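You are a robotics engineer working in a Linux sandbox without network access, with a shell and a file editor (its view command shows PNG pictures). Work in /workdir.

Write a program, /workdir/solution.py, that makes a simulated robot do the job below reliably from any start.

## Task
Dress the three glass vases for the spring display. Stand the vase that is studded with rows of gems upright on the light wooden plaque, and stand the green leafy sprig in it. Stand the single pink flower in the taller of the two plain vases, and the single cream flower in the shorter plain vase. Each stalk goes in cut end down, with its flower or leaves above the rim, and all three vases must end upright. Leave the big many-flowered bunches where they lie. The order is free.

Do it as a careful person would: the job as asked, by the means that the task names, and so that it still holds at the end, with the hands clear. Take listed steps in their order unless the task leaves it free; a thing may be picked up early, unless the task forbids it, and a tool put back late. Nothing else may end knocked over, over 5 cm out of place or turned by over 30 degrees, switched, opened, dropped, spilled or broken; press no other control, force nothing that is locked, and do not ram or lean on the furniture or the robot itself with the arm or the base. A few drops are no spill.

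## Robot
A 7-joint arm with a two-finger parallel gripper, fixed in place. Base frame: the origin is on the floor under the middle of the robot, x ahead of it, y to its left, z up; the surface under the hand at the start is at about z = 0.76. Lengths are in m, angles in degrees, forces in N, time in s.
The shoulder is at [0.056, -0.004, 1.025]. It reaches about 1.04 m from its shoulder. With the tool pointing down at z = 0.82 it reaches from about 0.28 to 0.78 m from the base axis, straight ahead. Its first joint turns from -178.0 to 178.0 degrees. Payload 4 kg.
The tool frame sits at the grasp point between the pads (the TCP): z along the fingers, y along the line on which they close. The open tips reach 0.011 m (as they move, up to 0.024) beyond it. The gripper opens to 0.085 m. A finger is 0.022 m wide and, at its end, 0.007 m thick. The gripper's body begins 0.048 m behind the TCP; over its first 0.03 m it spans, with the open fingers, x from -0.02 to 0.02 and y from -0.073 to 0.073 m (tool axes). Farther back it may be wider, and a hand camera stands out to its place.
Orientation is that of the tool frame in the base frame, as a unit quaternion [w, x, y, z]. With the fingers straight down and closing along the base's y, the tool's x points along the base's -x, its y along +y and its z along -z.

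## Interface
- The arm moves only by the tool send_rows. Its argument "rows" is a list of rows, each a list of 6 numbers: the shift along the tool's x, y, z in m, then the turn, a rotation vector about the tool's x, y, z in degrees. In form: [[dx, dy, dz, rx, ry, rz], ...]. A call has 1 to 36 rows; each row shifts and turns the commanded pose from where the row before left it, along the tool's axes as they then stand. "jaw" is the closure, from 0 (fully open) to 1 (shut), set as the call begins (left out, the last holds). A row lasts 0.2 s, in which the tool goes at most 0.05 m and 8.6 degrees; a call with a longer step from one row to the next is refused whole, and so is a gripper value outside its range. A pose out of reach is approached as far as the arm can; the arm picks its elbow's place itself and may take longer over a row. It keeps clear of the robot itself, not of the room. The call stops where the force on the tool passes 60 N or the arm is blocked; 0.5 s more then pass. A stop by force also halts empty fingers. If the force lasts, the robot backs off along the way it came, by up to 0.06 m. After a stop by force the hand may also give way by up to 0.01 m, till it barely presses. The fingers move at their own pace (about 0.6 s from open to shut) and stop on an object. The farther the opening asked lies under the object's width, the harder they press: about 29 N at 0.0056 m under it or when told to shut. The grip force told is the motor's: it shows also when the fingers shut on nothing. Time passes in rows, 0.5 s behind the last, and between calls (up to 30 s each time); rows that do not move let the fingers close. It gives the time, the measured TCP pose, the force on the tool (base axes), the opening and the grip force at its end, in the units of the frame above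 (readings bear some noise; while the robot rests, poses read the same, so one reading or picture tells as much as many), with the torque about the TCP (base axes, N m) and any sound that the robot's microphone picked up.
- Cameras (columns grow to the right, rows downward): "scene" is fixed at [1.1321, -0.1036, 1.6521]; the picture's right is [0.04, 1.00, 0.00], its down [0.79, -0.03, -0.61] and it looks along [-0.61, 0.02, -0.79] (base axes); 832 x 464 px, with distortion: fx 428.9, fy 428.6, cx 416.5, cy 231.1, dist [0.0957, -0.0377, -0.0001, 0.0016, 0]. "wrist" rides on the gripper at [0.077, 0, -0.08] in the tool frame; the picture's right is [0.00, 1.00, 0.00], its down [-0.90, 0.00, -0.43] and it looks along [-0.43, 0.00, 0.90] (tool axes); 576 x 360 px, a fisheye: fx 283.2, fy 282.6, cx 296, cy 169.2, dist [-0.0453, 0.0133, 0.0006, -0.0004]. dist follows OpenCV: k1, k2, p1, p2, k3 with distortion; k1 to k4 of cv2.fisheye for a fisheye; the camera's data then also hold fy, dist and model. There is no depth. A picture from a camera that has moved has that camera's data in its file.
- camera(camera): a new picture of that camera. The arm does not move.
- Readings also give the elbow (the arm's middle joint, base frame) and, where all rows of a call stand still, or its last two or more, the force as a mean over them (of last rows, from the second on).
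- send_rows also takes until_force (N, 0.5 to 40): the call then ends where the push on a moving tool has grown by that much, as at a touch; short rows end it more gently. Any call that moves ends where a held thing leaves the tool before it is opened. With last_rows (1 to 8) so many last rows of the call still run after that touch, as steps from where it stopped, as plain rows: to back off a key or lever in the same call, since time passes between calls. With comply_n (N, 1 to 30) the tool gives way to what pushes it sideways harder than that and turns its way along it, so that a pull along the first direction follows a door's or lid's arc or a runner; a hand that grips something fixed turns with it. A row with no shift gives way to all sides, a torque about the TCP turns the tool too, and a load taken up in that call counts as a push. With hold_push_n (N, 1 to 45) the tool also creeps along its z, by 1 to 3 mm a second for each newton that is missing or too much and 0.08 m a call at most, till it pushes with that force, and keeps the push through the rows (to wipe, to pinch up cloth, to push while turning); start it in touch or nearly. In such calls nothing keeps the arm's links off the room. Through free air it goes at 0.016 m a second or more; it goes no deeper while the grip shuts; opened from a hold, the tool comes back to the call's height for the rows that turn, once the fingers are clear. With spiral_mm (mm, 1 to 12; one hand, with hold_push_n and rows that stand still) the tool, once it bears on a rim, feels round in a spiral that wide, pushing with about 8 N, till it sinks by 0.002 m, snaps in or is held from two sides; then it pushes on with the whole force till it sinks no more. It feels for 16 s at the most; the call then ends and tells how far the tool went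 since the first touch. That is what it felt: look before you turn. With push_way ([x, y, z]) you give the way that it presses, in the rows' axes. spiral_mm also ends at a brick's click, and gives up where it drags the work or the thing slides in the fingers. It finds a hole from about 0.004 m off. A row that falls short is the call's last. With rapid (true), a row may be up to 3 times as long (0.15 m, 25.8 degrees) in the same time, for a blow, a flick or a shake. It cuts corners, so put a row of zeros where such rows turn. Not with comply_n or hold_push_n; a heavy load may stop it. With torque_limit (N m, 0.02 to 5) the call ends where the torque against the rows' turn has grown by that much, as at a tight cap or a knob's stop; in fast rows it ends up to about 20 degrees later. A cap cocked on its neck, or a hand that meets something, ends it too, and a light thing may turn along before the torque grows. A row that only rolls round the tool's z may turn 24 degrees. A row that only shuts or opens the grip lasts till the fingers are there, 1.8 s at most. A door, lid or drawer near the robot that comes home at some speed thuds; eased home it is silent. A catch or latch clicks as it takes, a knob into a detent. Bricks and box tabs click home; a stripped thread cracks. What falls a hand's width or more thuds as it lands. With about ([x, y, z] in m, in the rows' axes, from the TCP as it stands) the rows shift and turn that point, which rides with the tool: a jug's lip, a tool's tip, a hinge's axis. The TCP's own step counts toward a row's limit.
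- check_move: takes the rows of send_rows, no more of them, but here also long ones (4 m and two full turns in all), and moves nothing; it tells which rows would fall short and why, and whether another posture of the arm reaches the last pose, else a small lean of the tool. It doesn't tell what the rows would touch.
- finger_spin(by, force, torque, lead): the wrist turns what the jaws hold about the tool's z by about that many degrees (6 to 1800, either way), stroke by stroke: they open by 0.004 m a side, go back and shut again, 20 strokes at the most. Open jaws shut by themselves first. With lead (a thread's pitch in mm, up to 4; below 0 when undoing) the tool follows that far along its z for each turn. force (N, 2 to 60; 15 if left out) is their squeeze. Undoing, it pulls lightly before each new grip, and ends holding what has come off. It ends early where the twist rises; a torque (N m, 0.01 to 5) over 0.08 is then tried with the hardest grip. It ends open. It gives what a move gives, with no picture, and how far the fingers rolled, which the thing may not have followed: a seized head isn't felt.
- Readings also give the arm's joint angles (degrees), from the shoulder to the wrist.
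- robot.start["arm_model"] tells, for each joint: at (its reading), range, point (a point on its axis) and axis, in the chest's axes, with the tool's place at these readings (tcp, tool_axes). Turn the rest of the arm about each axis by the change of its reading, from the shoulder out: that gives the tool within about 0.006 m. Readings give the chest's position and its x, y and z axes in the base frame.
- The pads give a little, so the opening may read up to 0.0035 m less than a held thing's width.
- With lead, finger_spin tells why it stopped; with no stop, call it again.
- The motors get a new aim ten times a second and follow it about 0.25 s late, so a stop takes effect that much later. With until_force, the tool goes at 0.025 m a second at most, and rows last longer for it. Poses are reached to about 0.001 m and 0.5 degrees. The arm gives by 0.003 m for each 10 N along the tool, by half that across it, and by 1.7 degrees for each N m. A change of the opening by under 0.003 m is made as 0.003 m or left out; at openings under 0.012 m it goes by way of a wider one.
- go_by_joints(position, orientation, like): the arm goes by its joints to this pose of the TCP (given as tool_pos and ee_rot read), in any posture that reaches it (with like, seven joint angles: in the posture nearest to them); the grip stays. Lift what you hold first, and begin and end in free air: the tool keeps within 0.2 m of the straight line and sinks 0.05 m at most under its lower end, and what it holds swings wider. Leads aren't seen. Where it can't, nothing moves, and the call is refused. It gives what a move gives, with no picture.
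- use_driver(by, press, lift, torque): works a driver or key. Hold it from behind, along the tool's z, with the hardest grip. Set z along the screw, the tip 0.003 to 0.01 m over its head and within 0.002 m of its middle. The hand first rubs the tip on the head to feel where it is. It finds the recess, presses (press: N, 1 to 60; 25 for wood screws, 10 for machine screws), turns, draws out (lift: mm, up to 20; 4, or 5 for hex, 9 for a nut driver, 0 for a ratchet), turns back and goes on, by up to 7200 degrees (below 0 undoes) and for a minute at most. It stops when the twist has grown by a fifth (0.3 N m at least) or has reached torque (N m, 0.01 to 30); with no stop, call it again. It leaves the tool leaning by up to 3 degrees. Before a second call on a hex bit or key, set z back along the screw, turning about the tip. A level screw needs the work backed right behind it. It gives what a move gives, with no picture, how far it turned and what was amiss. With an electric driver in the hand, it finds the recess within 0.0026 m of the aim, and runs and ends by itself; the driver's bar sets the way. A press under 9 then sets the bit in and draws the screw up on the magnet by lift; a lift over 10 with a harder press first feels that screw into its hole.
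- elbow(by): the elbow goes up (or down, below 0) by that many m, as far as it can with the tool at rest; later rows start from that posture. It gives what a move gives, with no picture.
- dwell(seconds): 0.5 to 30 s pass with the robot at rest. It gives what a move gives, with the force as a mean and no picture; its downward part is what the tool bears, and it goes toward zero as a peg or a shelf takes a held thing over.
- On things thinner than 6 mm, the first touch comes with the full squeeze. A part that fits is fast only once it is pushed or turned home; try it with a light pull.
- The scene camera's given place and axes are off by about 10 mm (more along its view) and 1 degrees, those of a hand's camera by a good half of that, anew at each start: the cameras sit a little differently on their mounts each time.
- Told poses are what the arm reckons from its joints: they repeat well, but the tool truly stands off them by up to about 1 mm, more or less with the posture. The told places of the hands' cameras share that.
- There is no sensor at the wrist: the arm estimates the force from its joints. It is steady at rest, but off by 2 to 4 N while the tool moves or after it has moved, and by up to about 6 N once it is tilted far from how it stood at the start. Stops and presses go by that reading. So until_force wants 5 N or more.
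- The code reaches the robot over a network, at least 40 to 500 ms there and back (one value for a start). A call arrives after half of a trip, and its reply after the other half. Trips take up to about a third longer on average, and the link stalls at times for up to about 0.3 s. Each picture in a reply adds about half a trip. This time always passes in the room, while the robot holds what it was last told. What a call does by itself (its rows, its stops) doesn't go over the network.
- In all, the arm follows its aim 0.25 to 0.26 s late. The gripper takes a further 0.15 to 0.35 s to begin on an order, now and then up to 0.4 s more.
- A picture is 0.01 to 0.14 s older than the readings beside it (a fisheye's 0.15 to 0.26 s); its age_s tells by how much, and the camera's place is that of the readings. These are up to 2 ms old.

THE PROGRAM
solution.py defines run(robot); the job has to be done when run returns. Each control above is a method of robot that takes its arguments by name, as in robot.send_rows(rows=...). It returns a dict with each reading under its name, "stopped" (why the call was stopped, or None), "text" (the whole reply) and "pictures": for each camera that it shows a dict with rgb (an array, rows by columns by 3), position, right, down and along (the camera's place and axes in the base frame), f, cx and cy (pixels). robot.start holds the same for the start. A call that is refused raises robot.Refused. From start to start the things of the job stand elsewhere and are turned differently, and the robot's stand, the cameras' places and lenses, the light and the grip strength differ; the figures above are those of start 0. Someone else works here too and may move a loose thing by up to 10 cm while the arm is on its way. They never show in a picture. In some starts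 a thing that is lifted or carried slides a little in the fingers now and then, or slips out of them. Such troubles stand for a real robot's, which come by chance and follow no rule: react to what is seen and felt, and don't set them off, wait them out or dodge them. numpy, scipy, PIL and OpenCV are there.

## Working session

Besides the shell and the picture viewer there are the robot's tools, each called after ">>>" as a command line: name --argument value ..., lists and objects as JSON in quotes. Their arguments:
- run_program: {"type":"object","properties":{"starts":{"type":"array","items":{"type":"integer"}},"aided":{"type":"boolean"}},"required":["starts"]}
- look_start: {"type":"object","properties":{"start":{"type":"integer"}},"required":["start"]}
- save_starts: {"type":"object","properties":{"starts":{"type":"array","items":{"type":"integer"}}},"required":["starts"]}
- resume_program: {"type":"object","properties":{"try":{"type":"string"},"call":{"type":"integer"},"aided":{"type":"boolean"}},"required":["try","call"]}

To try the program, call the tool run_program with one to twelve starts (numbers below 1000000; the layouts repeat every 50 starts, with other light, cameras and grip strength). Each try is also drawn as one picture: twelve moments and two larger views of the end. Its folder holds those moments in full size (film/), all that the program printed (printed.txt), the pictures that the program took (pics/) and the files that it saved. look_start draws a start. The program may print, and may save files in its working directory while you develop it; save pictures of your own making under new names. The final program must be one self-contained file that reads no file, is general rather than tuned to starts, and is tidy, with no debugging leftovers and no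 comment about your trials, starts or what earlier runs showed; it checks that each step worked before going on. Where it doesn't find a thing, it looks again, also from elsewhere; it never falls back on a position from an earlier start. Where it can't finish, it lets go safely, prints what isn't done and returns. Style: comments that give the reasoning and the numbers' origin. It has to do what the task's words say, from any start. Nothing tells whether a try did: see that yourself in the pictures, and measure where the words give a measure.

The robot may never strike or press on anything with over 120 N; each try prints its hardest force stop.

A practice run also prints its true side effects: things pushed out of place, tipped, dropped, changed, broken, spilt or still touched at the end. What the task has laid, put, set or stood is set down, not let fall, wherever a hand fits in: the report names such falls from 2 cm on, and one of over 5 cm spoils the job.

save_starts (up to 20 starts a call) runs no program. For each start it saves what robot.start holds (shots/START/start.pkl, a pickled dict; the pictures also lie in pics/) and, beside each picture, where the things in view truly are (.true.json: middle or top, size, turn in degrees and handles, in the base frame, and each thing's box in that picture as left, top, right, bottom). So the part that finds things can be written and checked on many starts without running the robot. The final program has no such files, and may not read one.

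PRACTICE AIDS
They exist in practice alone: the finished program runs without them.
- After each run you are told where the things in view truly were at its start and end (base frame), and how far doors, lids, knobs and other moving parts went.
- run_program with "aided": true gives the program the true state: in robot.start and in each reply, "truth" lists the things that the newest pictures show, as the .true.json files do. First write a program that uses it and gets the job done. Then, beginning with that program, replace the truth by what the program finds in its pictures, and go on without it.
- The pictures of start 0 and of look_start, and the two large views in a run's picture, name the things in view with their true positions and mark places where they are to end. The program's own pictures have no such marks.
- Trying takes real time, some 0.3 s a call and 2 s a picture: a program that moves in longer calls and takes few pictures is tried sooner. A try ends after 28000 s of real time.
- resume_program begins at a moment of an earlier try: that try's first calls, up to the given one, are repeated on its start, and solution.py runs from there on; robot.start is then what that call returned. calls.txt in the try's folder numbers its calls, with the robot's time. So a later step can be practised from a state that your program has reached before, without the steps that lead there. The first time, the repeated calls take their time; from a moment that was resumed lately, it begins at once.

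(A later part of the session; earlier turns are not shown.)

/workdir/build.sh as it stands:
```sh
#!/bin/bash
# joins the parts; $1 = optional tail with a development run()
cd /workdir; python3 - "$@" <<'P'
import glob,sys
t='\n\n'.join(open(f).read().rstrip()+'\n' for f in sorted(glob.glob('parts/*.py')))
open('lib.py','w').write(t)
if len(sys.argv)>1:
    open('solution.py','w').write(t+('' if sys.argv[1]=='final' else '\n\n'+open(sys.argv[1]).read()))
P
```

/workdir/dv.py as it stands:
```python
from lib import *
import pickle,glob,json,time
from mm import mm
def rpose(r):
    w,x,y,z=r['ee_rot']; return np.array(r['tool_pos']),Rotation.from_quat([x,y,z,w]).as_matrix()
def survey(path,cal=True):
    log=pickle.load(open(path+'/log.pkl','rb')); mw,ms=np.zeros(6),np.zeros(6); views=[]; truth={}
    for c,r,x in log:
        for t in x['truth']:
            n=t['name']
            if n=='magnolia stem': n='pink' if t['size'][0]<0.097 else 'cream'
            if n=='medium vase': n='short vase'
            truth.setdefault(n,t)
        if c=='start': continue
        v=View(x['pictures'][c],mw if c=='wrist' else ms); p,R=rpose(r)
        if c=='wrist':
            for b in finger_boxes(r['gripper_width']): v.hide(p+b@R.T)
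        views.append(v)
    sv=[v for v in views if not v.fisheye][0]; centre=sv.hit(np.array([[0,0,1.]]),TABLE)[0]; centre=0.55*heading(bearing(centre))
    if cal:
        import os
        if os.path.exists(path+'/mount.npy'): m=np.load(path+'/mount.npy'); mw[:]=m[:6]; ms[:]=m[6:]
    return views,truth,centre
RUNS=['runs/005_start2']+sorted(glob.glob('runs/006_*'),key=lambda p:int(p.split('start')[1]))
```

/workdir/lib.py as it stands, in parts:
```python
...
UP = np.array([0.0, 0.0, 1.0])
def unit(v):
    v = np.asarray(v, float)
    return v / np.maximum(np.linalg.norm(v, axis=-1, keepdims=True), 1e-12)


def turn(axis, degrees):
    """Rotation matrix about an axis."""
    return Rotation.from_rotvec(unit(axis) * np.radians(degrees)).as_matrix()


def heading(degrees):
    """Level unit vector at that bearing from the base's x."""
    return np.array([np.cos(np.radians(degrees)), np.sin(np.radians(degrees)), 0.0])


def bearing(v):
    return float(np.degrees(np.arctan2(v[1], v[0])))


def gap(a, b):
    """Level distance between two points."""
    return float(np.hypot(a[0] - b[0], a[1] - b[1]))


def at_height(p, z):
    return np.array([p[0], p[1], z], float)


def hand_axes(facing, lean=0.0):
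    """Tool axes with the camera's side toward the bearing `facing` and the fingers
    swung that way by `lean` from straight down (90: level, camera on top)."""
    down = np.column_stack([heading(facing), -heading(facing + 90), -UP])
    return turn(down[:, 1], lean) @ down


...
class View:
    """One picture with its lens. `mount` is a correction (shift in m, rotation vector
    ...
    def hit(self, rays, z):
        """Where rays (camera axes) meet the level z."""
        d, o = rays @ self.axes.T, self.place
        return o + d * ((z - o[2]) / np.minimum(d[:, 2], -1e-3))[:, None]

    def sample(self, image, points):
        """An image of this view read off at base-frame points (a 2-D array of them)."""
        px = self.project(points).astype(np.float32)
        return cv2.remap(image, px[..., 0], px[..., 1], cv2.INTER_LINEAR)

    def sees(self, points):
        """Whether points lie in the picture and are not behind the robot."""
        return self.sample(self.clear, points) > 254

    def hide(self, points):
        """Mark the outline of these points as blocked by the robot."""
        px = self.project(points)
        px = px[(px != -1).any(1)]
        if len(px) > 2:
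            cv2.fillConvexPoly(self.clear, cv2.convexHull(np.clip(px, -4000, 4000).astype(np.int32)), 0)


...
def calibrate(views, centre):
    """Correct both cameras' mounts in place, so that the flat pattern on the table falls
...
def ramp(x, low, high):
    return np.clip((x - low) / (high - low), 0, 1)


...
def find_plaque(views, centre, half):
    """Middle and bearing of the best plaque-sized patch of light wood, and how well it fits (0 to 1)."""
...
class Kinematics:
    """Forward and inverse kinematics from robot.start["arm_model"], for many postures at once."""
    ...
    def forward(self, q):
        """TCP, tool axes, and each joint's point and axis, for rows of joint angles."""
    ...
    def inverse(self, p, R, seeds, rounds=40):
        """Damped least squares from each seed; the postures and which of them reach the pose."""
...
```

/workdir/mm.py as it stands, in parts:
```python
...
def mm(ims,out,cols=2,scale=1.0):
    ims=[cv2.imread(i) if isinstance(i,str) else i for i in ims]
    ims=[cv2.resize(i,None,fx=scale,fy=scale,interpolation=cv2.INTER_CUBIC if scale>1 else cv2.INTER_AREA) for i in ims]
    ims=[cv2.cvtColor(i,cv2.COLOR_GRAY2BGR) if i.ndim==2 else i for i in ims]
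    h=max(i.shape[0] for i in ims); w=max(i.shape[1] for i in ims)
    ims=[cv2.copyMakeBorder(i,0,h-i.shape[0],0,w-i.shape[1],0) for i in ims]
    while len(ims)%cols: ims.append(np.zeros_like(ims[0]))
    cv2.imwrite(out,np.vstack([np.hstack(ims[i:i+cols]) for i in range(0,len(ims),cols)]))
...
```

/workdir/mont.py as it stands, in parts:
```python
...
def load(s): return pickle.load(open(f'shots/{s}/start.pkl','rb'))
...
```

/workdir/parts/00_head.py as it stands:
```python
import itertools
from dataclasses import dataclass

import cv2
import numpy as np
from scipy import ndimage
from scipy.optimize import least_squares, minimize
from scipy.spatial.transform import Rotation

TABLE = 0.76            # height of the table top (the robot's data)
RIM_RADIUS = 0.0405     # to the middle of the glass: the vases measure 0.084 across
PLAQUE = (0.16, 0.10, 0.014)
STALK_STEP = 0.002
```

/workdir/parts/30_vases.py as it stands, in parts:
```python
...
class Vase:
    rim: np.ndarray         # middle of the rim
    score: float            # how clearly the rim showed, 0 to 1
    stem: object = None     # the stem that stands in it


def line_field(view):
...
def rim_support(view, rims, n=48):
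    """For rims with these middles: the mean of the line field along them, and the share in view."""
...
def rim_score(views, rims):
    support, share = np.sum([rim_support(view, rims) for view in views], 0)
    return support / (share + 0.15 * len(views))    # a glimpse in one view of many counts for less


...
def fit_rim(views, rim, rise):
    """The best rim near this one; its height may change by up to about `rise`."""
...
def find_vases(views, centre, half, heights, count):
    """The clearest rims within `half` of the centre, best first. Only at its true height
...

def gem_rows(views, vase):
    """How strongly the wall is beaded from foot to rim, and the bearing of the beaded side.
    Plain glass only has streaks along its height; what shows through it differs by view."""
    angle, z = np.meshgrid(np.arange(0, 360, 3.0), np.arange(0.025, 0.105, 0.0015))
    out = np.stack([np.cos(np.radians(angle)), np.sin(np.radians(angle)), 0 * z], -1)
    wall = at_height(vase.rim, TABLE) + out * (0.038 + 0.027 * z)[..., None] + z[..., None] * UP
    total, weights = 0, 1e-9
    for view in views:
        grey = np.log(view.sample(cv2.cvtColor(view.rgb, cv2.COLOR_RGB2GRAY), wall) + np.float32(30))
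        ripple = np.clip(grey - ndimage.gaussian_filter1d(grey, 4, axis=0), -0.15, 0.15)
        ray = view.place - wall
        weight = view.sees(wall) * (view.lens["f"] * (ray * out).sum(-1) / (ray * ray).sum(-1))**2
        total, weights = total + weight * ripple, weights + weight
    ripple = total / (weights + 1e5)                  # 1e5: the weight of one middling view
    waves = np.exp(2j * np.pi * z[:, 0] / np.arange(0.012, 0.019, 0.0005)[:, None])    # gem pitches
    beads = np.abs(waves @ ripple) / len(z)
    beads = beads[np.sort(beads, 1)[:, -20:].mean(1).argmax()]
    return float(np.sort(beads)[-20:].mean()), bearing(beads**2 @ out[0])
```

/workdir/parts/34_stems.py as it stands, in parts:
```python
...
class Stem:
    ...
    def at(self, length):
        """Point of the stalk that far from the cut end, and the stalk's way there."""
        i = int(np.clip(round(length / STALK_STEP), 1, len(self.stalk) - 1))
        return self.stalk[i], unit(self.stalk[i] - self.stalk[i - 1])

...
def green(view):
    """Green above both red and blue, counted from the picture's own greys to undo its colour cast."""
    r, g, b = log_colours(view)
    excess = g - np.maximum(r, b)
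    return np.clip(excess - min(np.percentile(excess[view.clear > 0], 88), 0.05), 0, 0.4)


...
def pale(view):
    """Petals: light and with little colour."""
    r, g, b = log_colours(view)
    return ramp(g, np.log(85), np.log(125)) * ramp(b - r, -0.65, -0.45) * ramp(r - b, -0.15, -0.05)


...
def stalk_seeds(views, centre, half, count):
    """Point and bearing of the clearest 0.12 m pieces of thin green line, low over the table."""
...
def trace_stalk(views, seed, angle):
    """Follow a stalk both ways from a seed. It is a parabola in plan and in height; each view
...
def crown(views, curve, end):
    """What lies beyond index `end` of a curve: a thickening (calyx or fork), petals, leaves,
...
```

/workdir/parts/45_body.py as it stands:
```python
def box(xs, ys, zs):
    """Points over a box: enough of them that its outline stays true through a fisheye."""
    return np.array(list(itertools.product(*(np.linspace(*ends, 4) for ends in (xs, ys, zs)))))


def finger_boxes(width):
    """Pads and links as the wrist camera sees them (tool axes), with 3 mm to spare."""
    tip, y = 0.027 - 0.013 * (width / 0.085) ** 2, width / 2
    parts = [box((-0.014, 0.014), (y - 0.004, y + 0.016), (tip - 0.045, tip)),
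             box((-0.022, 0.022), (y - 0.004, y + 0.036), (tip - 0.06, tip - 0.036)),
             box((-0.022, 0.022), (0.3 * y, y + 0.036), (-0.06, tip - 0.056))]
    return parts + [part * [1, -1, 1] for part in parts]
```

View /workdir/v/a.png

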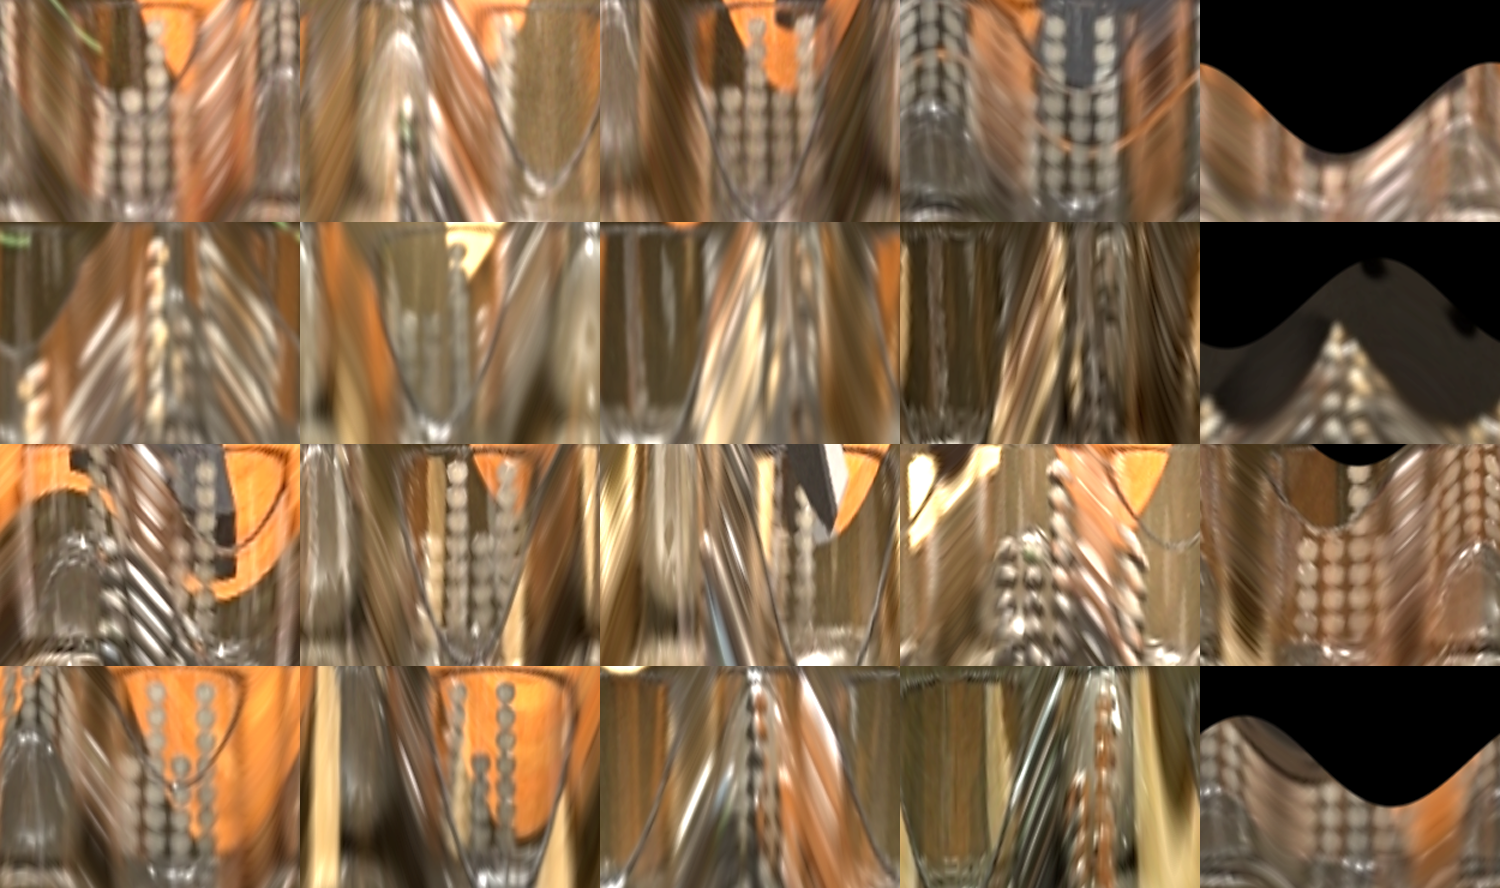

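```bash
cd /workdir; df -h /workdir | tail -1; du -sh runs shots; python3 - <<'E'
s=open('parts/30_vases.py').read()
a=s.index('def gem_rows')
s=s[:a]+'''def gem_rows(views, vase):
    """How strongly the wall is beaded from foot to rim, and the bearing of the beaded side.
    Plain glass only has streaks along its height; what shows through it differs by view."""
    angle, z = np.meshgrid(np.arange(0, 360, 3.0), np.arange(0.018, 0.113, 0.001))
    out = np.stack([np.cos(np.radians(angle)), np.sin(np.radians(angle)), 0 * z], -1)
    wall = at_height(vase.rim, TABLE) + out * (0.038 + 0.027 * z)[..., None] + z[..., None] * UP
    waves = np.exp(2j * np.pi * z[:, 0] / GEM_PITCH)
    total, weights = 0, 0.3
    for view in views:
        grey = np.log(view.sample(cv2.cvtColor(view.rgb, cv2.COLOR_RGB2GRAY), wall) + np.float32(30))
        ripple = grey - ndimage.gaussian_filter1d(grey, 7, axis=0)
        ripple /= np.sqrt(ndimage.uniform_filter1d(ripple**2, 19, axis=0) + 0.02**2)
        weight = view.sees(wall).all(0) * (unit(view.place - wall) * out).sum(-1).mean(0)**2
        total, weights = total + weight * np.abs(waves @ ripple / len(z))**2, weights + weight
    beads = total / weights
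    side = ndimage.uniform_filter1d(beads, 40, mode="wrap")     # the gems cover a third of the round
    return float(side.max()), float(angle[0, side.argmax()])
'''
s=s.replace('''    support, share = np.sum([rim_support(view, rims) for view in views], 0)
    return support / (share + 0.15 * len(views))    # a glimpse in one view of many counts for less''','''    support, share = np.array([rim_support(view, rims) for view in views]).transpose(1, 0, 2)
    return support.sum(0) / (share.sum(0) + 0.15 * len(views))    # a glimpse in one view of many counts less''')
open('parts/30_vases.py','w').write(s)

s=open('parts/34_stems.py').read()
s=s.replace("ramp(r - b, -0.15, -0.05)","ramp(r - b, -0.15, -0.05) * ramp(r - g, -0.12, -0.06)")
s+='''

def find_stems(views, centre, half):
    """The single flowers and the sprig that lie within `half` of the centre, clearest first."""
    stems = []
    for seed, angle in stalk_seeds(views, centre, half, 9):
        if any(np.linalg.norm((stem.stalk - seed)[:, :2], axis=1).min() < 0.025 for stem in stems):
            continue
        curve, first, last, contrast = trace_stalk(views, seed, angle)
        if (last - first) * STALK_STEP < 0.16 or contrast < 0.06:
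            continue
        ends = [(curve, first, last), (curve[::-1], len(curve) - 1 - last, len(curve) - 1 - first)]
        crowns = [crown(views, line, end) for line, _, end in ends]
        # A cut end that points at something pale is told from a flower by the calyx and the rise to it.
        flowers = [c["petals"] > 0.35 and c["leaves"] < 0.3 and line[end, 2] > line[start, 2] + 0.012
                   and (end - start) * STALK_STEP > 0.23 for c, (line, start, end) in zip(crowns, ends)]
        sprigs = [c["thick"] > 0.5 and c["leaves"] > 0.3 for c in crowns]
        if any(flowers):
            k = flowers.index(True)
            kind, longest = "pink" if crowns[k]["pink"] > -0.01 else "cream", FLOWER_STALK
        elif any(sprigs):
            k = int(np.argmax([c["thick"] * c["leaves"] for c in crowns]))
            kind, longest = "sprig", SPRIG_STALK
        else:
            continue
        line, start, end = ends[k]
        if (end - start) * STALK_STEP > longest + 0.015:      # the trace ran on into a neighbour's leaf
            start = end - int(longest / STALK_STEP)
        stems.append(Stem(kind, line[start:end + 1], contrast, crowns[k]))
    return stems


def stalk_shows(view, stem):
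    """Whether each 2 cm of the stalk that this view can see is still green there."""
    aside = unit(np.cross(UP, stem.stalk[-1] - stem.stalk[0]))
    strip = stem.stalk[3:-3, None] + np.arange(-0.005, 0.0051, 0.001)[:, None] * aside
    seen = view.sees(strip).all(1)
    along = view.sample(green(view), strip).max(1)[seen]
    return len(along) > 25 and ndimage.uniform_filter1d(along, 10).min() > 0.3 * stem.score
'''
s=s.replace("    score: float\n\n    def at","    score: float\n    info: object = None\n\n    def at")
open('parts/34_stems.py','w').write(s)
E
cat >> parts/00_head.py <<'E'
GEM_PITCH = 0.019
FLOWER_STALK = 0.277
SPRIG_STALK = 0.21
VASE_FLOOR = 0.016
E
cat >> parts/45_body.py <<'E'


# Balls (x, y, z, radius; tool axes) that wrap the hand: fingers, their links, the box on its
# back, the two cameras, and the barrel up to the wrist. Measured in the scene camera's picture.
HAND = np.array([(0, 0.025, 0.005, 0.018), (0, -0.025, 0.005, 0.018), (0, 0.05, -0.045, 0.025),
                 (0, -0.05, -0.045, 0.025), (-0.035, 0, -0.09, 0.03), (0.08, 0, -0.095, 0.028),
                 (0.055, 0, -0.15, 0.045)] + [(0, 0, -z, 0.048) for z in np.arange(0.11, 0.32, 0.05)])
NO_LOAD = np.zeros((0, 4))
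MAST = (-0.06, 0.17, 0.035, 2.0)        # the robot's own camera mast: x, y, radius, top


def body_balls(kin, q, load):
    """Middles and radii of balls round the upper arm (5), the forearm (4), the hand and its load."""
    tcp, tool, joints, _ = kin.forward(q)
    carried = np.vstack([HAND, load])
    upper = [joints[:, 1] + s * (joints[:, 3] - joints[:, 1]) for s in np.linspace(0, 1, 5)]
    fore = [joints[:, 3] + s * (joints[:, 5] - joints[:, 3]) for s in np.linspace(0.2, 0.8, 4)]
    middles = np.concatenate([np.stack(upper + fore, 1), tcp[:, None] + carried[:, :3] @ tool.transpose(0, 2, 1)], 1)
    return middles, np.append(np.full(9, 0.06), carried[:, 3])


def clearance(kin, q, load, posts, floor):
    """For each posture, the least room to upright cylinders (x, y, radius, top), to the
    level `floor`, and between the hand with its load and the robot's own upper arm."""
    middles, radii = body_balls(kin, q, load)
    room = (middles[:, 5:, 2] - radii[5:] - floor).min(1)
    for x, y, radius, top in [MAST, *posts]:
        out, over = np.hypot(middles[..., 0] - x, middles[..., 1] - y) - radius, middles[..., 2] - top
        room = np.minimum(room, (np.hypot(np.maximum(out, 0), np.maximum(over, 0)) - radii).min(1))
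    apart = np.linalg.norm(middles[:, 9:, None] - middles[:, None, :3], axis=3) - radii[9:, None] - 0.06
    return np.minimum(room, apart.min((1, 2)))
E
cat > parts/50_arm.py <<'E'
# ---------------------------------------------------------------- moving

class Setback(Exception):
    """A step did not work out; the job looks again and tries anew."""


class Arm:
    """The robot's controls in base-frame terms, with the last readings."""

    def __init__(self, robot):
        self.robot = robot
        self.kin = Kinematics(robot.start)
        self.mounts = {"wrist": np.zeros(6), "scene": np.zeros(6)}
        self.random = np.random.default_rng(0)
        self.load = NO_LOAD         # balls round what the hand holds, tool axes
        self.holding = False
        self.read(robot.start)
        eye = View(robot.start["pictures"]["wrist"], self.mounts["wrist"])
        self.eye_place, self.eye_axes = self.R.T @ (eye.place - self.p), self.R.T @ eye.axes

    def read(self, reply):
        w, x, y, z = reply["ee_rot"]
        self.p, self.R = np.array(reply["tool_pos"], float), Rotation.from_quat([x, y, z, w]).as_matrix()
        self.q = np.array(reply["joint angles"], float)
        self.width = reply["gripper_width"]
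        self.force = np.array(reply["contact_force"], float)
        if self.holding and self.width < 0.0015:
            self.holding, self.load = False, NO_LOAD
            raise Setback("it slipped out of the fingers")
        return reply["stopped"]

    def view(self, camera):
        """A new picture, with the robot's own parts marked."""
        view = View(self.robot.camera(camera=camera)["pictures"][camera], self.mounts[camera])
        if camera == "wrist":
            for part in finger_boxes(self.width):
                view.hide(self.p + part @ self.R.T)
        else:
            middles, radii = body_balls(self.kin, self.q, NO_LOAD)
            ball = unit(box((-1, 1), (-1, 1), (-1, 1)))
            for middle, radius in zip(middles[0], radii):
                view.hide(middle + radius * ball)
        return view

    def jaw(self, opening):
        return self.read(self.robot.send_rows(rows=[[0.0] * 6] * 4, jaw=float(np.clip(1 - opening / 0.085, 0, 1))))

    def line(self, p, R=None, speed=0.15, **options):
        """Straight to a pose; returns why it stopped early, or None."""
        R = self.R if R is None else R
        for _ in range(12):
            shift, twist = p - self.p, Rotation.from_matrix(self.R.T @ R).as_rotvec(degrees=True)
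            n = int(max(np.linalg.norm(shift) / (0.2 * speed), np.linalg.norm(twist) / 5)) + 1
            steps = Rotation.from_rotvec(np.outer(np.arange(min(n, 36)), twist / n), degrees=True).as_matrix()
            rows = [[*map(float, (self.R @ step).T @ shift / n), *map(float, twist / n)] for step in steps]
            stopped = self.read(self.robot.send_rows(rows=rows, **options))
            if stopped or n <= 36:
                return stopped
        return "fell short"

    def glide(self, p, R=None, speed=0.15, **options):
        """A straight move that has to arrive."""
        stopped = self.line(p, R, speed, **options)
        if not stopped and np.linalg.norm(p - self.p) > 0.002:
            stopped = self.line(p, R, speed, **options)
        if stopped or np.linalg.norm(p - self.p) > 0.006:
            raise Setback(f"a straight move did not arrive ({stopped})")

    def choose(self, options, posts, floor, least=0.008):
        """Options are (cost, poses): the first pose is reached by the joints, the rest in straight
        lines. Returns (poses, first posture) for those that the arm can follow, best first."""
        seeds, owner = [], []
        for k, (_, poses) in enumerate(options):
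            wrist = poses[0][0] - 0.31 * poses[0][1][:, 2]
            toward = bearing(wrist - self.kin.points[1])
            seeds += [self.q] + [[toward + swing, 30, swing, 80, 0, bend, roll] for swing, bend, roll in
                                 ((0, 60, 0), (0, -50, 0), (0, 60, 120), (0, 60, -120), (40, 30, 0), (-40, 30, 0))]
            owner += [k] * 7
        q, owner = np.array(seeds, float), np.array(owner)
        good, room, margin, first = np.ones(len(q), bool), np.full(len(q), 1.0), np.full(len(q), 180.0), None
        for n in range(len(options[0][1])):
            p, R = (np.array([poses[n][i] for _, poses in options])[owner] for i in (0, 1))
            live, before = np.flatnonzero(good), q.copy()
            if not len(live):
                return []
            q[live], good[live] = self.kin.inverse(p[live], R[live], q[live])
            first, before = (q.copy(), q) if first is None else (first, before)
            good &= np.abs(q - before).max(1) < 60
            for posture in (q, (q + before) / 2):
                room = np.minimum(room, clearance(self.kin, posture, self.load, posts, floor))
            margin = np.minimum(margin, self.kin.margin(q))
        elbow = self.kin.forward(first)[2][:, 3, 2]
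        good &= (room > least) & (margin > 5) & (elbow > TABLE + 0.35)
        cost = (np.array([c for c, _ in options])[owner] + np.linalg.norm(first - self.q, axis=1) / 200
                + np.maximum(25 - margin, 0) / 15 + np.maximum(0.06 - room, 0) * 40 + np.abs(first[:, 2]) / 150)
        order = [k for k in np.argsort(cost) if good[k]]
        return [(options[owner[k]][1], first[k]) for k in order]

    def route(self, goal, posts):
        """Postures from here to the goal whose joins keep clear, through a random one if need be."""
        def room(a, b):
            steps = a[:, None] + np.linspace(0, 1, 16)[:, None] * (b - a)[:, None]
            return clearance(self.kin, steps.reshape(-1, 7), self.load, posts, CLUTTER).reshape(len(a), -1).min(1)

        ends = np.array([self.q, goal])
        wanted = min(0.05, clearance(self.kin, ends, self.load, posts, CLUTTER).min() - 0.004)
        if room(ends[:1], ends[1:])[0] > wanted:
            return [goal]
        for spread in (12, 25, 40, 60):
            via = self.q + self.random.uniform(0.2, 0.8, (150, 1)) * (goal - self.q) + self.random.normal(0, spread, (150, 7))
            via = np.clip(via, self.kin.low + 8, self.kin.high - 8)
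            fine = np.minimum(*(room(np.tile(end, (150, 1)), via) for end in ends)) > wanted
            if fine.any():
                length = np.linalg.norm(via[:, None] - ends, axis=2).sum(1)
                return [via[np.where(fine, length, np.inf).argmin()], goal]
        return None

    def travel(self, choices, posts):
        """Go to the first of choose()'s results that can be reached; returns its poses. Short
        hops keep go_by_joints on the path that was checked."""
        for poses, goal in choices[:8]:
            try:
                for target in self.route(goal, posts) or []:
                    hops = int(np.abs((target - self.q) * [1, 1, 1, 1, 0.7, 1, 0.5]).max() / 40) + 1
                    for q in np.linspace(self.q, target, hops + 1)[1:]:
                        p, R = (part[0] for part in self.kin.forward(q)[:2])
                        x, y, z, w = map(float, Rotation.from_matrix(R).as_quat())
                        stopped = self.read(self.robot.go_by_joints(position=p.tolist(), orientation=[w, x, y, z], like=q.tolist()))
                        if stopped:
                            raise Setback(f"the arm was stopped on its way ({stopped})")
            except self.robot.Refused as refusal:
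                note("refused", refusal)
                continue
            if np.linalg.norm(self.p - poses[0][0]) < 0.01:
                return poses
        raise Setback("found no clear way there")

    def eye_options(self, target, offset):
        """Hand poses that put the wrist camera at target + offset, looking at the target: any
        roll will do. The target sits 12 degrees above the picture's middle, clear of the fingers."""
        along = unit(-offset)
        right = unit(np.cross(along, UP + [0.01, 0, 0]))
        options = []
        for roll in range(0, 360, 30):
            axes = turn(along, roll) @ np.column_stack([right, np.cross(along, right), along])
            R = axes @ turn([1, 0, 0], -12) @ self.eye_axes.T
            options.append((0.0, [(target + offset - R @ self.eye_place, R)]))
        return options
E
cat >> parts/00_head.py <<'E'
CLUTTER = TABLE + 0.12


def note(*words):
    pass
E
cat > parts/60_job.py <<'E'
# ---------------------------------------------------------------- the job

HOME_OF = {"pink": "tall", "cream": "short", "sprig": "gem"}


class Job:
    def __init__(self, robot):
        self.arm = Arm(robot)
        scene = View(robot.start["pictures"]["scene"], np.zeros(6))
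        # The scene camera is aimed at the work, so its axis tells on which side that lies.
        self.centre = 0.55 * heading(bearing(scene.hit(np.array([[0.0, 0.0, 1.0]]), TABLE)[0]))
        self.vases, self.stems, self.plaque, self.gem_side = {}, {}, None, 0.0

    # -- looking

    def posts(self, but=None):
        """The vases, and what stands in them, as upright cylinders to keep clear of."""
        if not self.vases:
            return []
        posts = []
        for name, vase in self.vases.items():
            if name != but:
                posts.append((*vase.rim[:2], 0.045, vase.rim[2] + 0.003))
                if vase.stem is not None:
                    posts.append((*vase.stem[:2], 0.075, TABLE + 0.37))
        return posts

    def rise(self, z=TABLE + 0.32):
        """Straight up into free air; far out the arm has to come in as it rises."""
        arm = self.arm
        if arm.p[2] < z - 0.01:
            wrist = arm.p - 0.31 * arm.R[:, 2] - arm.kin.points[1]
            far = np.hypot(*wrist[:2]) - np.sqrt(max(0.71**2 - (wrist[2] + z - arm.p[2])**2, 0.01))
            arm.line(at_height(arm.p, z) - max(far, 0) * heading(bearing(wrist)))

    def look(self, target, offsets):
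        """A wrist picture of the target from the easiest of these offsets, or None."""
        arm = self.arm
        options = [option for offset in offsets for option in arm.eye_options(target, offset)]
        choices = arm.choose(options, self.posts(), CLUTTER + 0.03 if self.vases else TABLE + 0.27, 0.03)
        if not choices:
            return None
        arm.travel(choices, self.posts())
        return arm.view("wrist")

    def look_round(self, target, bearings, out, up):
        """Pictures of the target from about these bearings, `out` away and `up` above it."""
        views = [self.look(target, [far * out * heading(b + d) + far * up * UP for d in (0, -20, 20) for far in (1, 1.3)])
                 for b in bearings]
        return [view for view in views if view is not None]

    def survey(self, shift=0.0):
        """Pictures of the whole work from two arcs. The hand is turned differently at each
        stop, which is what lets calibrate() tell the camera's shift from its tilt."""
        arm, views = self.arm, []
        self.rise(TABLE + 0.42)
        for swing, radius, height, lean, twist in (
                (-50, 0.50, 0.42, 30, -20), (-25, 0.47, 0.45, 25, 30), (0, 0.50, 0.42, 35, -30), (25, 0.47, 0.45, 25, 30),
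                (50, 0.50, 0.42, 30, -20), (40, 0.72, 0.46, 35, 15), (20, 0.76, 0.46, 40, -20), (0, 0.78, 0.48, 35, 20),
                (-20, 0.76, 0.46, 40, -20), (-42, 0.72, 0.44, 30, 15)):
            way = min(bearing(self.centre) + swing + shift, 85)       # farther left is the mast
            pose = (at_height(radius * heading(way), TABLE + height), hand_axes(way + twist, lean))
            choices = arm.choose([(0.0, [pose])], self.posts(), CLUTTER)
            if choices:
                arm.travel(choices, self.posts())
                views.append(arm.view("wrist"))
                if swing == 50:
                    views.append(arm.view("scene"))
        return views

    def name_vases(self, views):
        """Find the three vases, look at each from the side, and tell them apart."""
        found = []
        for guess in find_vases(views, self.centre, 0.55, TABLE + np.arange(0.17, 0.245, 0.008), 6):
            if len(found) == 3:
                break
            if np.hypot(*guess.rim[:2]) > 1.1:
                continue
            inward = bearing(-guess.rim)
            sides = (-60, 0, 60) if np.hypot(*guess.rim[:2]) > 0.6 else (100, 180, 260)
            close = self.look_round(at_height(guess.rim, TABLE + 0.1), [inward + side for side in sides], 0.24, 0.29)
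            if len(close) > 1:
                vase = fit_rim(close, guess.rim, 0.008)
                gems = gem_rows(close, vase)
                note("vase", np.round(vase.rim, 4), round(guess.score, 2), round(vase.score, 2), len(close), np.round(gems, 3), views=close)
                if vase.score > 0.3:
                    found.append((vase, *gems))
        if len(found) < 3:
            raise Setback("not all three vases were found")
        found.sort(key=lambda entry: -entry[1])
        short, tall = sorted((entry[0] for entry in found[1:]), key=lambda vase: vase.rim[2])
        self.vases, self.gem_side = {"gem": found[0][0], "short": short, "tall": tall}, found[0][2]

    def check_vase(self, name, views, reach=0.13):
        """Find a vase anew in these pictures; returns how far it has moved."""
        vase = self.vases[name]
        others = [other.rim for other in self.vases.values() if other is not vase]
        seen = [v for v in find_vases(views, vase.rim, reach, [vase.rim[2]], 3) if all(gap(v.rim, o) > 0.05 for o in others)]
        note("check", name, [(np.round(v.rim, 3), round(v.score, 2)) for v in seen[:2]], views=views)
        if not seen or seen[0].score < 0.25:
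            raise Setback(f"the {name} vase is not to be seen")
        moved, vase.rim = gap(seen[0].rim, vase.rim), seen[0].rim
        return moved

    # -- the gem vase

    def move_gem_vase(self):
        arm, vase = self.arm, self.vases["gem"]
        options = []
        for side in np.arange(0, 360, 15.0):
            if abs((side - self.gem_side + 180) % 360 - 180) < 85:
                continue
            for facing in (side + 90, side - 90):
                R, wall = hand_axes(facing), RIM_RADIUS * heading(side) - 0.008 * UP
                onto = at_height(self.plaque, vase.rim[2] + 0.03)
                options.append((0.0, [(p + wall, R) for p in (vase.rim + 0.12 * UP, vase.rim, onto, onto + 0.1 * UP)]))
        arm.jaw(0.036)
        poses = arm.travel(arm.choose(options, self.posts("gem"), TABLE + 0.1), self.posts())
        R, wall = poses[1][1], poses[1][0] - vase.rim
        if self.check_vase("gem", [arm.view("wrist"), arm.view("scene")]) > 0.015:
            raise Setback("the gem vase has been moved")
        arm.glide(vase.rim + wall + 0.045 * UP, R)
        if self.check_vase("gem", [arm.view("wrist"), arm.view("scene")]) > 0.006:
            raise Setback("the gem vase has been moved")
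        arm.glide(vase.rim + wall, R, 0.03, until_force=10)
        empty = arm.force[2]
        arm.jaw(0.012)
        arm.jaw(0.0)
        note("pinched", arm.width, arm.force, views=[arm.view("wrist")])
        arm.holding = True
        arm.glide(vase.rim + wall + 0.028 * UP, R, 0.04)
        note("lifted", arm.width, arm.force, views=[arm.view("wrist"), arm.view("scene")])
        arm.glide(at_height(self.plaque + wall, arm.p[2]), R, 0.08)
        views = [arm.view("wrist"), arm.view("scene")]
        note("over", arm.width, arm.force, find_plaque(views, self.plaque, 0.12), views=views)
        stopped = arm.line(at_height(arm.p, vase.rim[2] + wall[2] + PLAQUE[2] - 0.006), R, 0.006, until_force=7)
        note("down", stopped, arm.p[2] - (vase.rim[2] + wall[2] + PLAQUE[2]), arm.force)
        arm.holding = False
        arm.jaw(0.03)
        vase.rim = at_height(self.plaque, vase.rim[2] + PLAQUE[2])
        arm.glide(arm.p + 0.12 * UP, R, 0.1)
        self.check_vase("gem", [arm.view("wrist"), arm.view("scene")])

    # -- the stems

    def locate_stem(self, kind):
        stem = self.stems[kind]
        middle, way = stem.at(0.15)
        views = self.look_round(middle, [bearing(way) + side for side in (100, 260)], 0.11, 0.32)
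        found = [s for s in find_stems(views + [self.arm.view("scene")], middle, 0.2) if s.kind == kind]
        note("located", kind, [(np.round(s.stalk[[0, -1]], 3).tolist(), s.length, round(s.score, 2), {k: round(float(v), 2) for k, v in s.info.items()}) for s in found], views=views)
        if not found:
            raise Setback(f"the {kind} stem is not where it was")
        self.stems[kind] = found[0]
        return found[0]

    def pick_stem(self, kind):
        arm = self.arm
        arm.jaw(0.085)
        stem = self.locate_stem(kind)
        grip, way = stem.at(stem.length - (0.022 if kind == "sprig" else 0.038))
        options = []
        for lean, roll in itertools.product((-15, -10, -5, 0, 5, 10, 15, 20), (0, -10, 10, -20, 20)):
            if lean < (-15 if kind == "sprig" else 0):
                continue
            R = turn(way, roll) @ hand_axes(bearing(way), lean)
            p = grip - 0.005 * R[:, 2]
            lowest = min((p + R @ [x, y, 0.024])[2] for x in (-0.011, 0.011) for y in (-0.015, 0.015))
            p = p - R[:, 2] * max(TABLE + 0.002 - lowest, 0) / -R[2, 2]
            hover = p + 0.13 * UP - max(np.hypot(*p[:2]) - 0.72, 0) * 0.5 * heading(bearing(p))
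            options.append((abs(lean) / 15 + abs(roll) / 10, [(hover, R), (p - 0.045 * R[:, 2], R), (p, R)]))
        poses = arm.travel(arm.choose(options, self.posts(), TABLE - 0.02), self.posts())
        for pose in poses[1:]:
            view = arm.view("wrist")
            note("shows", stalk_shows(view, stem), views=[view])
            if not stalk_shows(view, stem):
                raise Setback(f"the {kind} stem has been moved")
            if pose is poses[1]:
                arm.glide(*pose, jaw=0.55)
            else:
                arm.glide(*pose, 0.03, until_force=12)
        arm.jaw(0.0)
        note("gripped", arm.width, arm.force, np.round(arm.q), views=[arm.view("wrist"), arm.view("scene")])
        if not 0.002 < arm.width < 0.016:
            raise Setback("the fingers did not get the stalk")
        # The pads centre the stalk and turn it into their plane.
        held = (stem.stalk - grip) @ arm.R @ turn(UP, np.degrees(np.arctan2(*(way @ arm.R)[1::-1])))
        held += (grip - arm.p) @ arm.R * [1, 0, 1]
        head = held[-1] + (0.06 if kind == "sprig" else 0.03) * unit(held[-1] - held[-10])
        arm.load = np.vstack([np.column_stack([held[::15], np.full(len(held[::15]), 0.012)]), [*head, 0.06]])
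        arm.holding = True
        arm.glide(*poses[1], 0.06)
        arm.glide(*poses[0], 0.1)
        note("lifted", arm.width, views=[arm.view("wrist"), arm.view("scene")])
        self.rise()
        return held

    def stand_stem(self, kind, held):
        arm, name = self.arm, HOME_OF[kind]
        vase = self.vases[name]
        floor = TABLE + VASE_FLOOR + (PLAQUE[2] if name == "gem" else 0)
        tip, chord = held[0], unit(held[np.abs(held[:, 0]).argmin()] - held[0])
        own = np.column_stack([chord, unit(np.cross(UP, chord)), np.cross(chord, unit(np.cross(UP, chord)))])
        options = []
        for facing in np.arange(0, 360, 15.0):
            stands = unit((vase.rim[2] - floor) * UP + 0.022 * heading(facing))
            side = unit(np.cross(heading(facing), stands))
            R = np.column_stack([stands, side, np.cross(stands, side)]) @ own.T
            over, home = vase.rim + 0.05 * UP - R @ tip, at_height(vase.rim, floor) - 0.008 * heading(facing) - R @ tip
            options.append((0.0, [(over, R), (home, R), (home - 0.09 * heading(facing) + 0.02 * UP, R)]))
        load, arm.load = arm.load, arm.load[-1:]
        choices = arm.choose(options, self.posts(name), CLUTTER)
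        arm.load = load
        (over, R), (home, _), (away, _) = arm.travel(choices, self.posts())
        note("over", arm.width, np.round(arm.q), np.round(arm.p + arm.R @ tip, 3), views=[arm.view("wrist"), arm.view("scene")], held=held)
        stopped = arm.line(home + 0.02 * UP, R, 0.025, until_force=8)
        note("in", stopped, np.round(arm.p - home, 4), arm.force)
        stopped = arm.line(home - 0.004 * UP, R, 0.007, until_force=6)
        note("home", stopped, np.round(arm.p - home, 4), arm.force, views=[arm.view("wrist"), arm.view("scene")])
        arm.holding, arm.load = False, NO_LOAD
        arm.jaw(0.05)
        arm.glide(away, R, 0.06)
        vase.stem = vase.rim + 0.06 * heading(bearing(R[:, 2]))
        note("away", views=[arm.view("wrist"), arm.view("scene")])
        arm.line(away - 0.05 * heading(bearing(R[:, 2])) + 0.16 * UP, R)

    def run(self):
        views = self.survey()
        note("calibrated", calibrate(views, self.centre), np.round(self.arm.mounts["wrist"], 4), views=views)
        self.plaque, _, fit = find_plaque(views, self.centre, 0.45)
        stems = find_stems(views, self.centre, 0.65)
        note("found", self.plaque, fit, [(s.kind, s.length, round(s.score, 2), round(float(s.info["pink"]), 2)) for s in stems])
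        self.stems = {stem.kind: stem for stem in reversed(stems)}
        self.name_vases(views)
        self.move_gem_vase()
        for kind in sorted(HOME_OF, key=lambda kind: -np.hypot(*self.vases[HOME_OF[kind]].rim[:2])):
            self.stand_stem(kind, self.pick_stem(kind))


def run(robot):
    Job(robot).run()
E
cat > dev_tail.py <<'E'
import pickle,traceback,sys
_run=run
class _Tap:
    def __init__(s,r): s.r=r; s.start=r.start; s.Refused=r.Refused; s.truth={}; s.clock=0; s.n=0; s.take(r.start)
    def take(s,x):
        for t in x.get('truth',[]):
            n=t['name']
            if n=='magnolia stem': n='pink' if t['size'][0]<0.097 else 'cream'
            n={'medium vase':'short vase','green sprig':'sprig'}.get(n,n)
            if n in('pink','cream','sprig','jewelled vase','wooden plaque','tall vase','short vase'):
                s.truth[n]=(t.get('centre',t.get('top')),t.get('yaw'),t.get('tilt'))
        s.clock=x.get('clock',s.clock)
    def __getattr__(s,n):
        f=getattr(s.r,n)
        def g(**k):
            x=f(**k); s.n+=1; s.take(x)
            if x.get('stopped') or x.get('sound') or 'thud' in x['text']: _out('   call',s.n,n,'stopped:',x.get('stopped'),[l for l in x['text'].split('\n') if 'sound' in l or 'thud' in l])
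            return x
        return g
_log=[];_last={}
_f=open('notes.txt','w')
def _out(*a): print(*a,file=_f,flush=True)
def note(*words,views=(),**extra):
    ch={k:v for k,v in _tap.truth.items() if _last.get(k)!=v}; _last.update(ch)
    _out(len(_log),'[%d %.0fs]'%(_tap.n,_tap.clock),*words,*(['  TRUTH',ch] if ch else []))
    a=_job.arm
    _log.append(dict(words=words,truth=dict(_tap.truth),p=a.p,R=a.R,q=a.q,width=a.width,extra=extra,
        views=[({k:x for k,x in v.lens.items() if k!='rgb'},cv2.imencode('.png',v.rgb)[1],cv2.imencode('.png',v.clear)[1],v.mount) for v in views]))
def run(robot):
    global _tap,_job
    _tap=_Tap(robot); _job=Job(_tap)
    try: _job.run()
    except Exception:
        _out(traceback.format_exc()); print('CRASH',traceback.format_exc()[-300:])
    finally: pickle.dump(_log,open('log.pkl','wb'))
E
cat >> dv.py <<'E'
def notes(path):
    log=pickle.load(open(path+'/log.pkl','rb'))
    for e in log:
        vs=[]
        for lens,rgb,clear,mount in e['views']:
            v=View(dict(lens,rgb=cv2.imdecode(rgb,1)),mount); v.clear=cv2.imdecode(clear,0); vs.append(v)
        e['views']=vs
    return log
def show(log,idx,out='v/a.png',cols=3,scale=1.0,kind=None):
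    ims=[]
    for i in idx:
        for v in log[i]['views']:
            if kind and (kind=='w')!=v.fisheye: continue
            im=v.rgb[:,:,::-1].copy()
            if not v.fisheye and not kind: im=cv2.resize(im,(645,360),interpolation=cv2.INTER_AREA)
            cv2.putText(im,'%d %s'%(i,log[i]['words'][0]),(5,20),0,0.6,(0,255,255),2); ims.append(im)
    mm(ims,out,cols,scale)
E
sed -i 's/^def note(\*words):/def note(*words, **extra):/' parts/00_head.py; ./build.sh dev_tail.py; python3 -c "import solution"; rm -f notes.txt
```

```text
/dev/vda        252G  1.7G   80G   3% /
244M	runs
105M	shots
```

>>> run_program --starts '[0]' --aided true

```text
start 0: the program ran to its end; ended at 233 s after 131 calls; force stops 0; side effects: magnolia stem is still touched; picture: runs/007_start0/film.png
truly, at the start (base frame, m): jewelled vase middle [0.344, 0.109, 0.852], turned 21.0 degrees; wooden plaque middle [0.49, -0.026, 0.767], turned 70.0 degrees; magnolia stem middle [0.483, 0.293, 0.781], turned 88.0 degrees; magnolia stem middle [0.505, -0.353, 0.787], turned -163.0 degrees; tall vase top [0.842, -0.155, 0.777], turned 62.0 degrees; green sprig middle [0.3, -0.42, 0.781], turned -90.0 degrees; gem vase top [0.346, 0.108, 0.776], turned 21.0 degrees; tripod leg middle [0.587, -0.232, 0.786], turned to -0.0 degrees (shut 0.0, open 62.0); table tripod middle [0.614, -0.166, 0.827], turned 8.0 degrees; tripod leg middle [0.571, -0.109, 0.786], turned to -0.0 degrees (shut 0.0, open 62.0); tripod leg middle [0.686, -0.156, 0.786], turned to -0.0 degrees (shut 0.0, open 62.0); rhinestone pack middle [0.717, -0.48, 0.762], turned -101.0 degrees; border sticker pack middle [0.631, -0.609, 0.765], turned -126.0 degrees
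truly, at the end (base frame, m): jewelled vase middle [0.489, -0.027, 0.866], turned 22.0 degrees; wooden plaque middle [0.49, -0.026, 0.767], turned 70.0 degrees; magnolia stem middle [0.879, -0.022, 0.929], turned 7.0 degrees; short vase top [0.859, -0.003, 0.777], turned 160.0 degrees; magnolia stem middle [0.486, -0.339, 1.065], turned -163.0 degrees; tall vase top [0.842, -0.155, 0.777], turned 62.0 degrees; green sprig middle [0.3, -0.42, 0.781], turned -90.0 degrees; gem vase top [0.491, -0.028, 0.79], turned 22.0 degrees; tripod leg middle [0.587, -0.232, 0.786], turned to -0.0 degrees (shut 0.0, open 62.0); table tripod middle [0.614, -0.166, 0.827], turned 8.0 degrees; tripod leg middle [0.686, -0.156, 0.786], turned to -0.0 degrees (shut 0.0, open 62.0); tripod leg middle [0.571, -0.109, 0.786], turned to -0.0 degrees (shut 0.0, open 62.0); rhinestone pack middle [0.717, -0.48, 0.762], turned -101.0 degrees; tall vase middle [0.842, -0.155, 0.873], turned 62.0 degrees; border sticker pack middle [0.631, -0.609, 0.765], turned -126.0 degrees; border sticker pack middle [0.648, -0.628, 0.763], turned -116.0 degrees
truly, parts that move: tripod leg turns from 0 (shut) to 62 (open) degrees: -0 at the start, -0 to -0 on the way, -0 at the end; tripod leg turns from 0 (shut) to 62 (open) degrees: -0 at the start, -0 to -0 on the way, -0 at the end; tripod leg turns from 0 (shut) to 62 (open) degrees: -0 at the start, -0 to -0 on the way, -0 at the end; tripod leg turns from 0 (shut) to 62 (open) degrees: -0 at the start, -0 to -0 on the way, -0 at the end; loaded glue stick slides from 0 (shut) to 95 (open) mm: 0 at the start, 0 to 0 on the way, 0 at the end; outlet switch turns from -12 (shut) to 12 (open) degrees: 12 at the start, 12 to 12 on the way, 12 at the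 end
CRASH ne 1004, in stand_stem
    (over, R), (home, _), (away, _) = arm.travel(choices, self.posts())
                                      ~~~~~~~~~~^^^^^^^^^^^^^^^^^^^^^^^
  File "solution.py", line 776, in travel
    raise Setback("found no clear way there")
<run_path>.Setback: found no clear way there
```

```bash
cd /workdir; wc -l solution.py; sed 's/np.float64//g; s/np.float32//g' runs/007_start0/notes.txt | cut -c1-420
```

```text
1068 solution.py
0 [28 54s] calibrated [758, 330] [ 0.0111 -0.0008 -0.0029  0.0094 -0.0024 -0.0034]   TRUTH {'jewelled vase': ([0.344, 0.109, 0.852], 21.0, 0), 'wooden plaque': ([0.49, -0.026, 0.767], 70.0, 0), 'cream': ([0.483, 0.293, 0.781], 88.0, 83), 'pink': ([0.505, -0.353, 0.787], -163.0, 83), 'tall vase': ([0.842, -0.155, 0.777], 62.0, None), 'sprig': ([0.3, -0.42, 0.781], -90.0, 0), 'short vase': ([0.859, -0.003, 0.777], 160.
1 [28 54s] found [ 0.48986208 -0.02709326  0.774     ] 0.706121563911438 [('sprig', 0.212, 0.14, -0.0), ('pink', 0.278, 0.14, 0.0), ('cream', 0.278, 0.13, -0.04), ('sprig', 0.21, 0.14, -0.01)]
2 [36 82s] vase [ 0.8579 -0.0026  0.9478] 0.51 0.59 3 [2.40e-02 1.74e+02]   TRUTH {'tall vase': ([0.842, -0.155, 0.873], 62.0, 0), 'short vase': ([0.859, -0.003, 0.856], 160.0, 0)}
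3 [44 96s] vase [ 0.8414 -0.1551  0.9827] 0.47 0.54 3 [1.90e-02 1.56e+02]
4 [51 113s] vase [0.3454 0.1114 0.9463] 0.35 0.63 2 [6.80e-02 1.11e+02]   TRUTH {'tall vase': ([0.842, -0.155, 0.777], 62.0, None), 'short vase': ([0.859, -0.003, 0.777], 160.0, None)}
5 [55 118s] check gem [(array([0.347, 0.107, 0.946]), 0.5), (array([ 0.296, -0.021,  0.946]), 0.27)]
6 [58 120s] check gem [(array([0.347, 0.107, 0.946]), 0.5), (array([ 0.299, -0.022,  0.946]), 0.33)]
7 [62 127s] pinched 0.0048 [-0.7 -0.5  0.8]   TRUTH {'jewelled vase': ([0.345, 0.108, 0.853], 22.0, 1)}
8 [65 129s] lifted 0.0048 [ 1.1  0.5 -3.8]   TRUTH {'jewelled vase': ([0.348, 0.107, 0.88], 21.0, 1)}
9 [68 133s] over 0.0048 [-1.2  0.5 -4.3] (array([ 0.48986208, -0.02709326,  0.774     ]), 70.0, 0.7289447784423828)   TRUTH {'jewelled vase': ([0.489, -0.028, 0.88], 22.0, 1), 'tall vase': ([0.842, -0.155, 0.873], 62.0, 0), 'short vase': ([0.859, -0.003, 0.856], 160.0, 0)}
   call 69 send_rows stopped: stopped in row 16: the force on the tool changed by as much as was asked; the commanded pose now lies on the row's line, as far along as the tool got []
10 [69 137s] down stopped in row 16: the force on the tool changed by as much as was asked; the commanded pose now lies on the row's line, as far along as the tool got -0.00033333333333351867 [ 0.3 -0.4 -1.5]   TRUTH {'jewelled vase': ([0.489, -0.027, 0.866], 22.0, 0)}
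11 [73 141s] check gem [(array([ 0.492, -0.028,  0.96 ]), 0.53), (array([ 0.357, -0.083,  0.96 ]), 0.29)]
12 [80 151s] located cream [([[0.322, 0.272, 0.763], [0.596, 0.3, 0.797]], 0.276, 0.17, {'thick': 0.38, 'petals': 0.81, 'leaves': 0.0, 'pink': -0.05, 'bunch': 0.38})]   TRUTH {'tall vase': ([0.842, -0.155, 0.777], 62.0, None), 'short vase': ([0.859, -0.003, 0.777], 160.0, None)}
13 [83 159s] shows True   TRUTH {'short vase': ([0.859, -0.003, 0.856], 160.0, 0)}
14 [85 161s] shows True
15 [89 166s] gripped 0.004 [-1.1  0.1  1.2] [ 33.  51.   5.  75.  -5.  54. -22.]   TRUTH {'cream': ([0.483, 0.291, 0.781], 89.0, 83)}
16 [93 170s] lifted 0.004   TRUTH {'cream': ([0.484, 0.293, 0.91], 89.0, 83)}
17 [98 178s] over 0.004 [ 24.  50.  20.  38.  55.  59. -77.] [ 0.859 -0.002  0.997]   TRUTH {'cream': ([0.876, -0.016, 1.159], 4.0, 7), 'tall vase': ([0.842, -0.155, 0.873], 62.0, 0)}
18 [100 188s] in None [-0.001   0.0003  0.0197] [ 0.2 -1.6  0.3]   TRUTH {'cream': ([0.869, -0.011, 0.957], 4.0, 7)}
19 [103 192s] home None [ 0.0005 -0.0012  0.0016] [ 0.5 -0.6  5. ]   TRUTH {'cream': ([0.87, -0.012, 0.939], 4.0, 7)}
20 [108 199s] away   TRUTH {'cream': ([0.879, -0.022, 0.929], 7.0, 22)}
21 [117 212s] located pink [([[0.344, -0.355, 0.765], [0.618, -0.355, 0.801]], 0.274, 0.18, {'thick': 0.32, 'petals': 0.91, 'leaves': 0.0, 'pink': 0.06, 'bunch': 0.67})]   TRUTH {'tall vase': ([0.842, -0.155, 0.777], 62.0, None), 'short vase': ([0.859, -0.003, 0.777], 160.0, None)}
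22 [120 220s] shows True   TRUTH {'tall vase': ([0.842, -0.155, 0.873], 62.0, 0)}
23 [122 222s] shows True
24 [126 227s] gripped 0.0028 [-0.7  0.5  2.3] [-37.  57.  -6.  61.   5.  62.  31.]   TRUTH {'pink': ([0.505, -0.353, 0.788], -164.0, 83)}
25 [130 231s] lifted 0.0028   TRUTH {'pink': ([0.505, -0.352, 0.918], -162.0, 83)}
Traceback (most recent call last):
  File "solution.py", line 1065, in run
    try: _job.run()
         ~~~~~~~~^^
  File "solution.py", line 1027, in run
    self.stand_stem(kind, self.pick_stem(kind))
    ~~~~~~~~~~~~~~~^^^^^^^^^^^^^^^^^^^^^^^^^^^^
  File "solution.py", line 1004, in stand_stem
    (over, R), (home, _), (away, _) = arm.travel(choices, self.posts())
                                      ~~~~~~~~~~^^^^^^^^^^^^^^^^^^^^^^^
  File "solution.py", line 776, in travel
    raise Setback("found no clear way there")
<run_path>.Setback: found no clear way there
```

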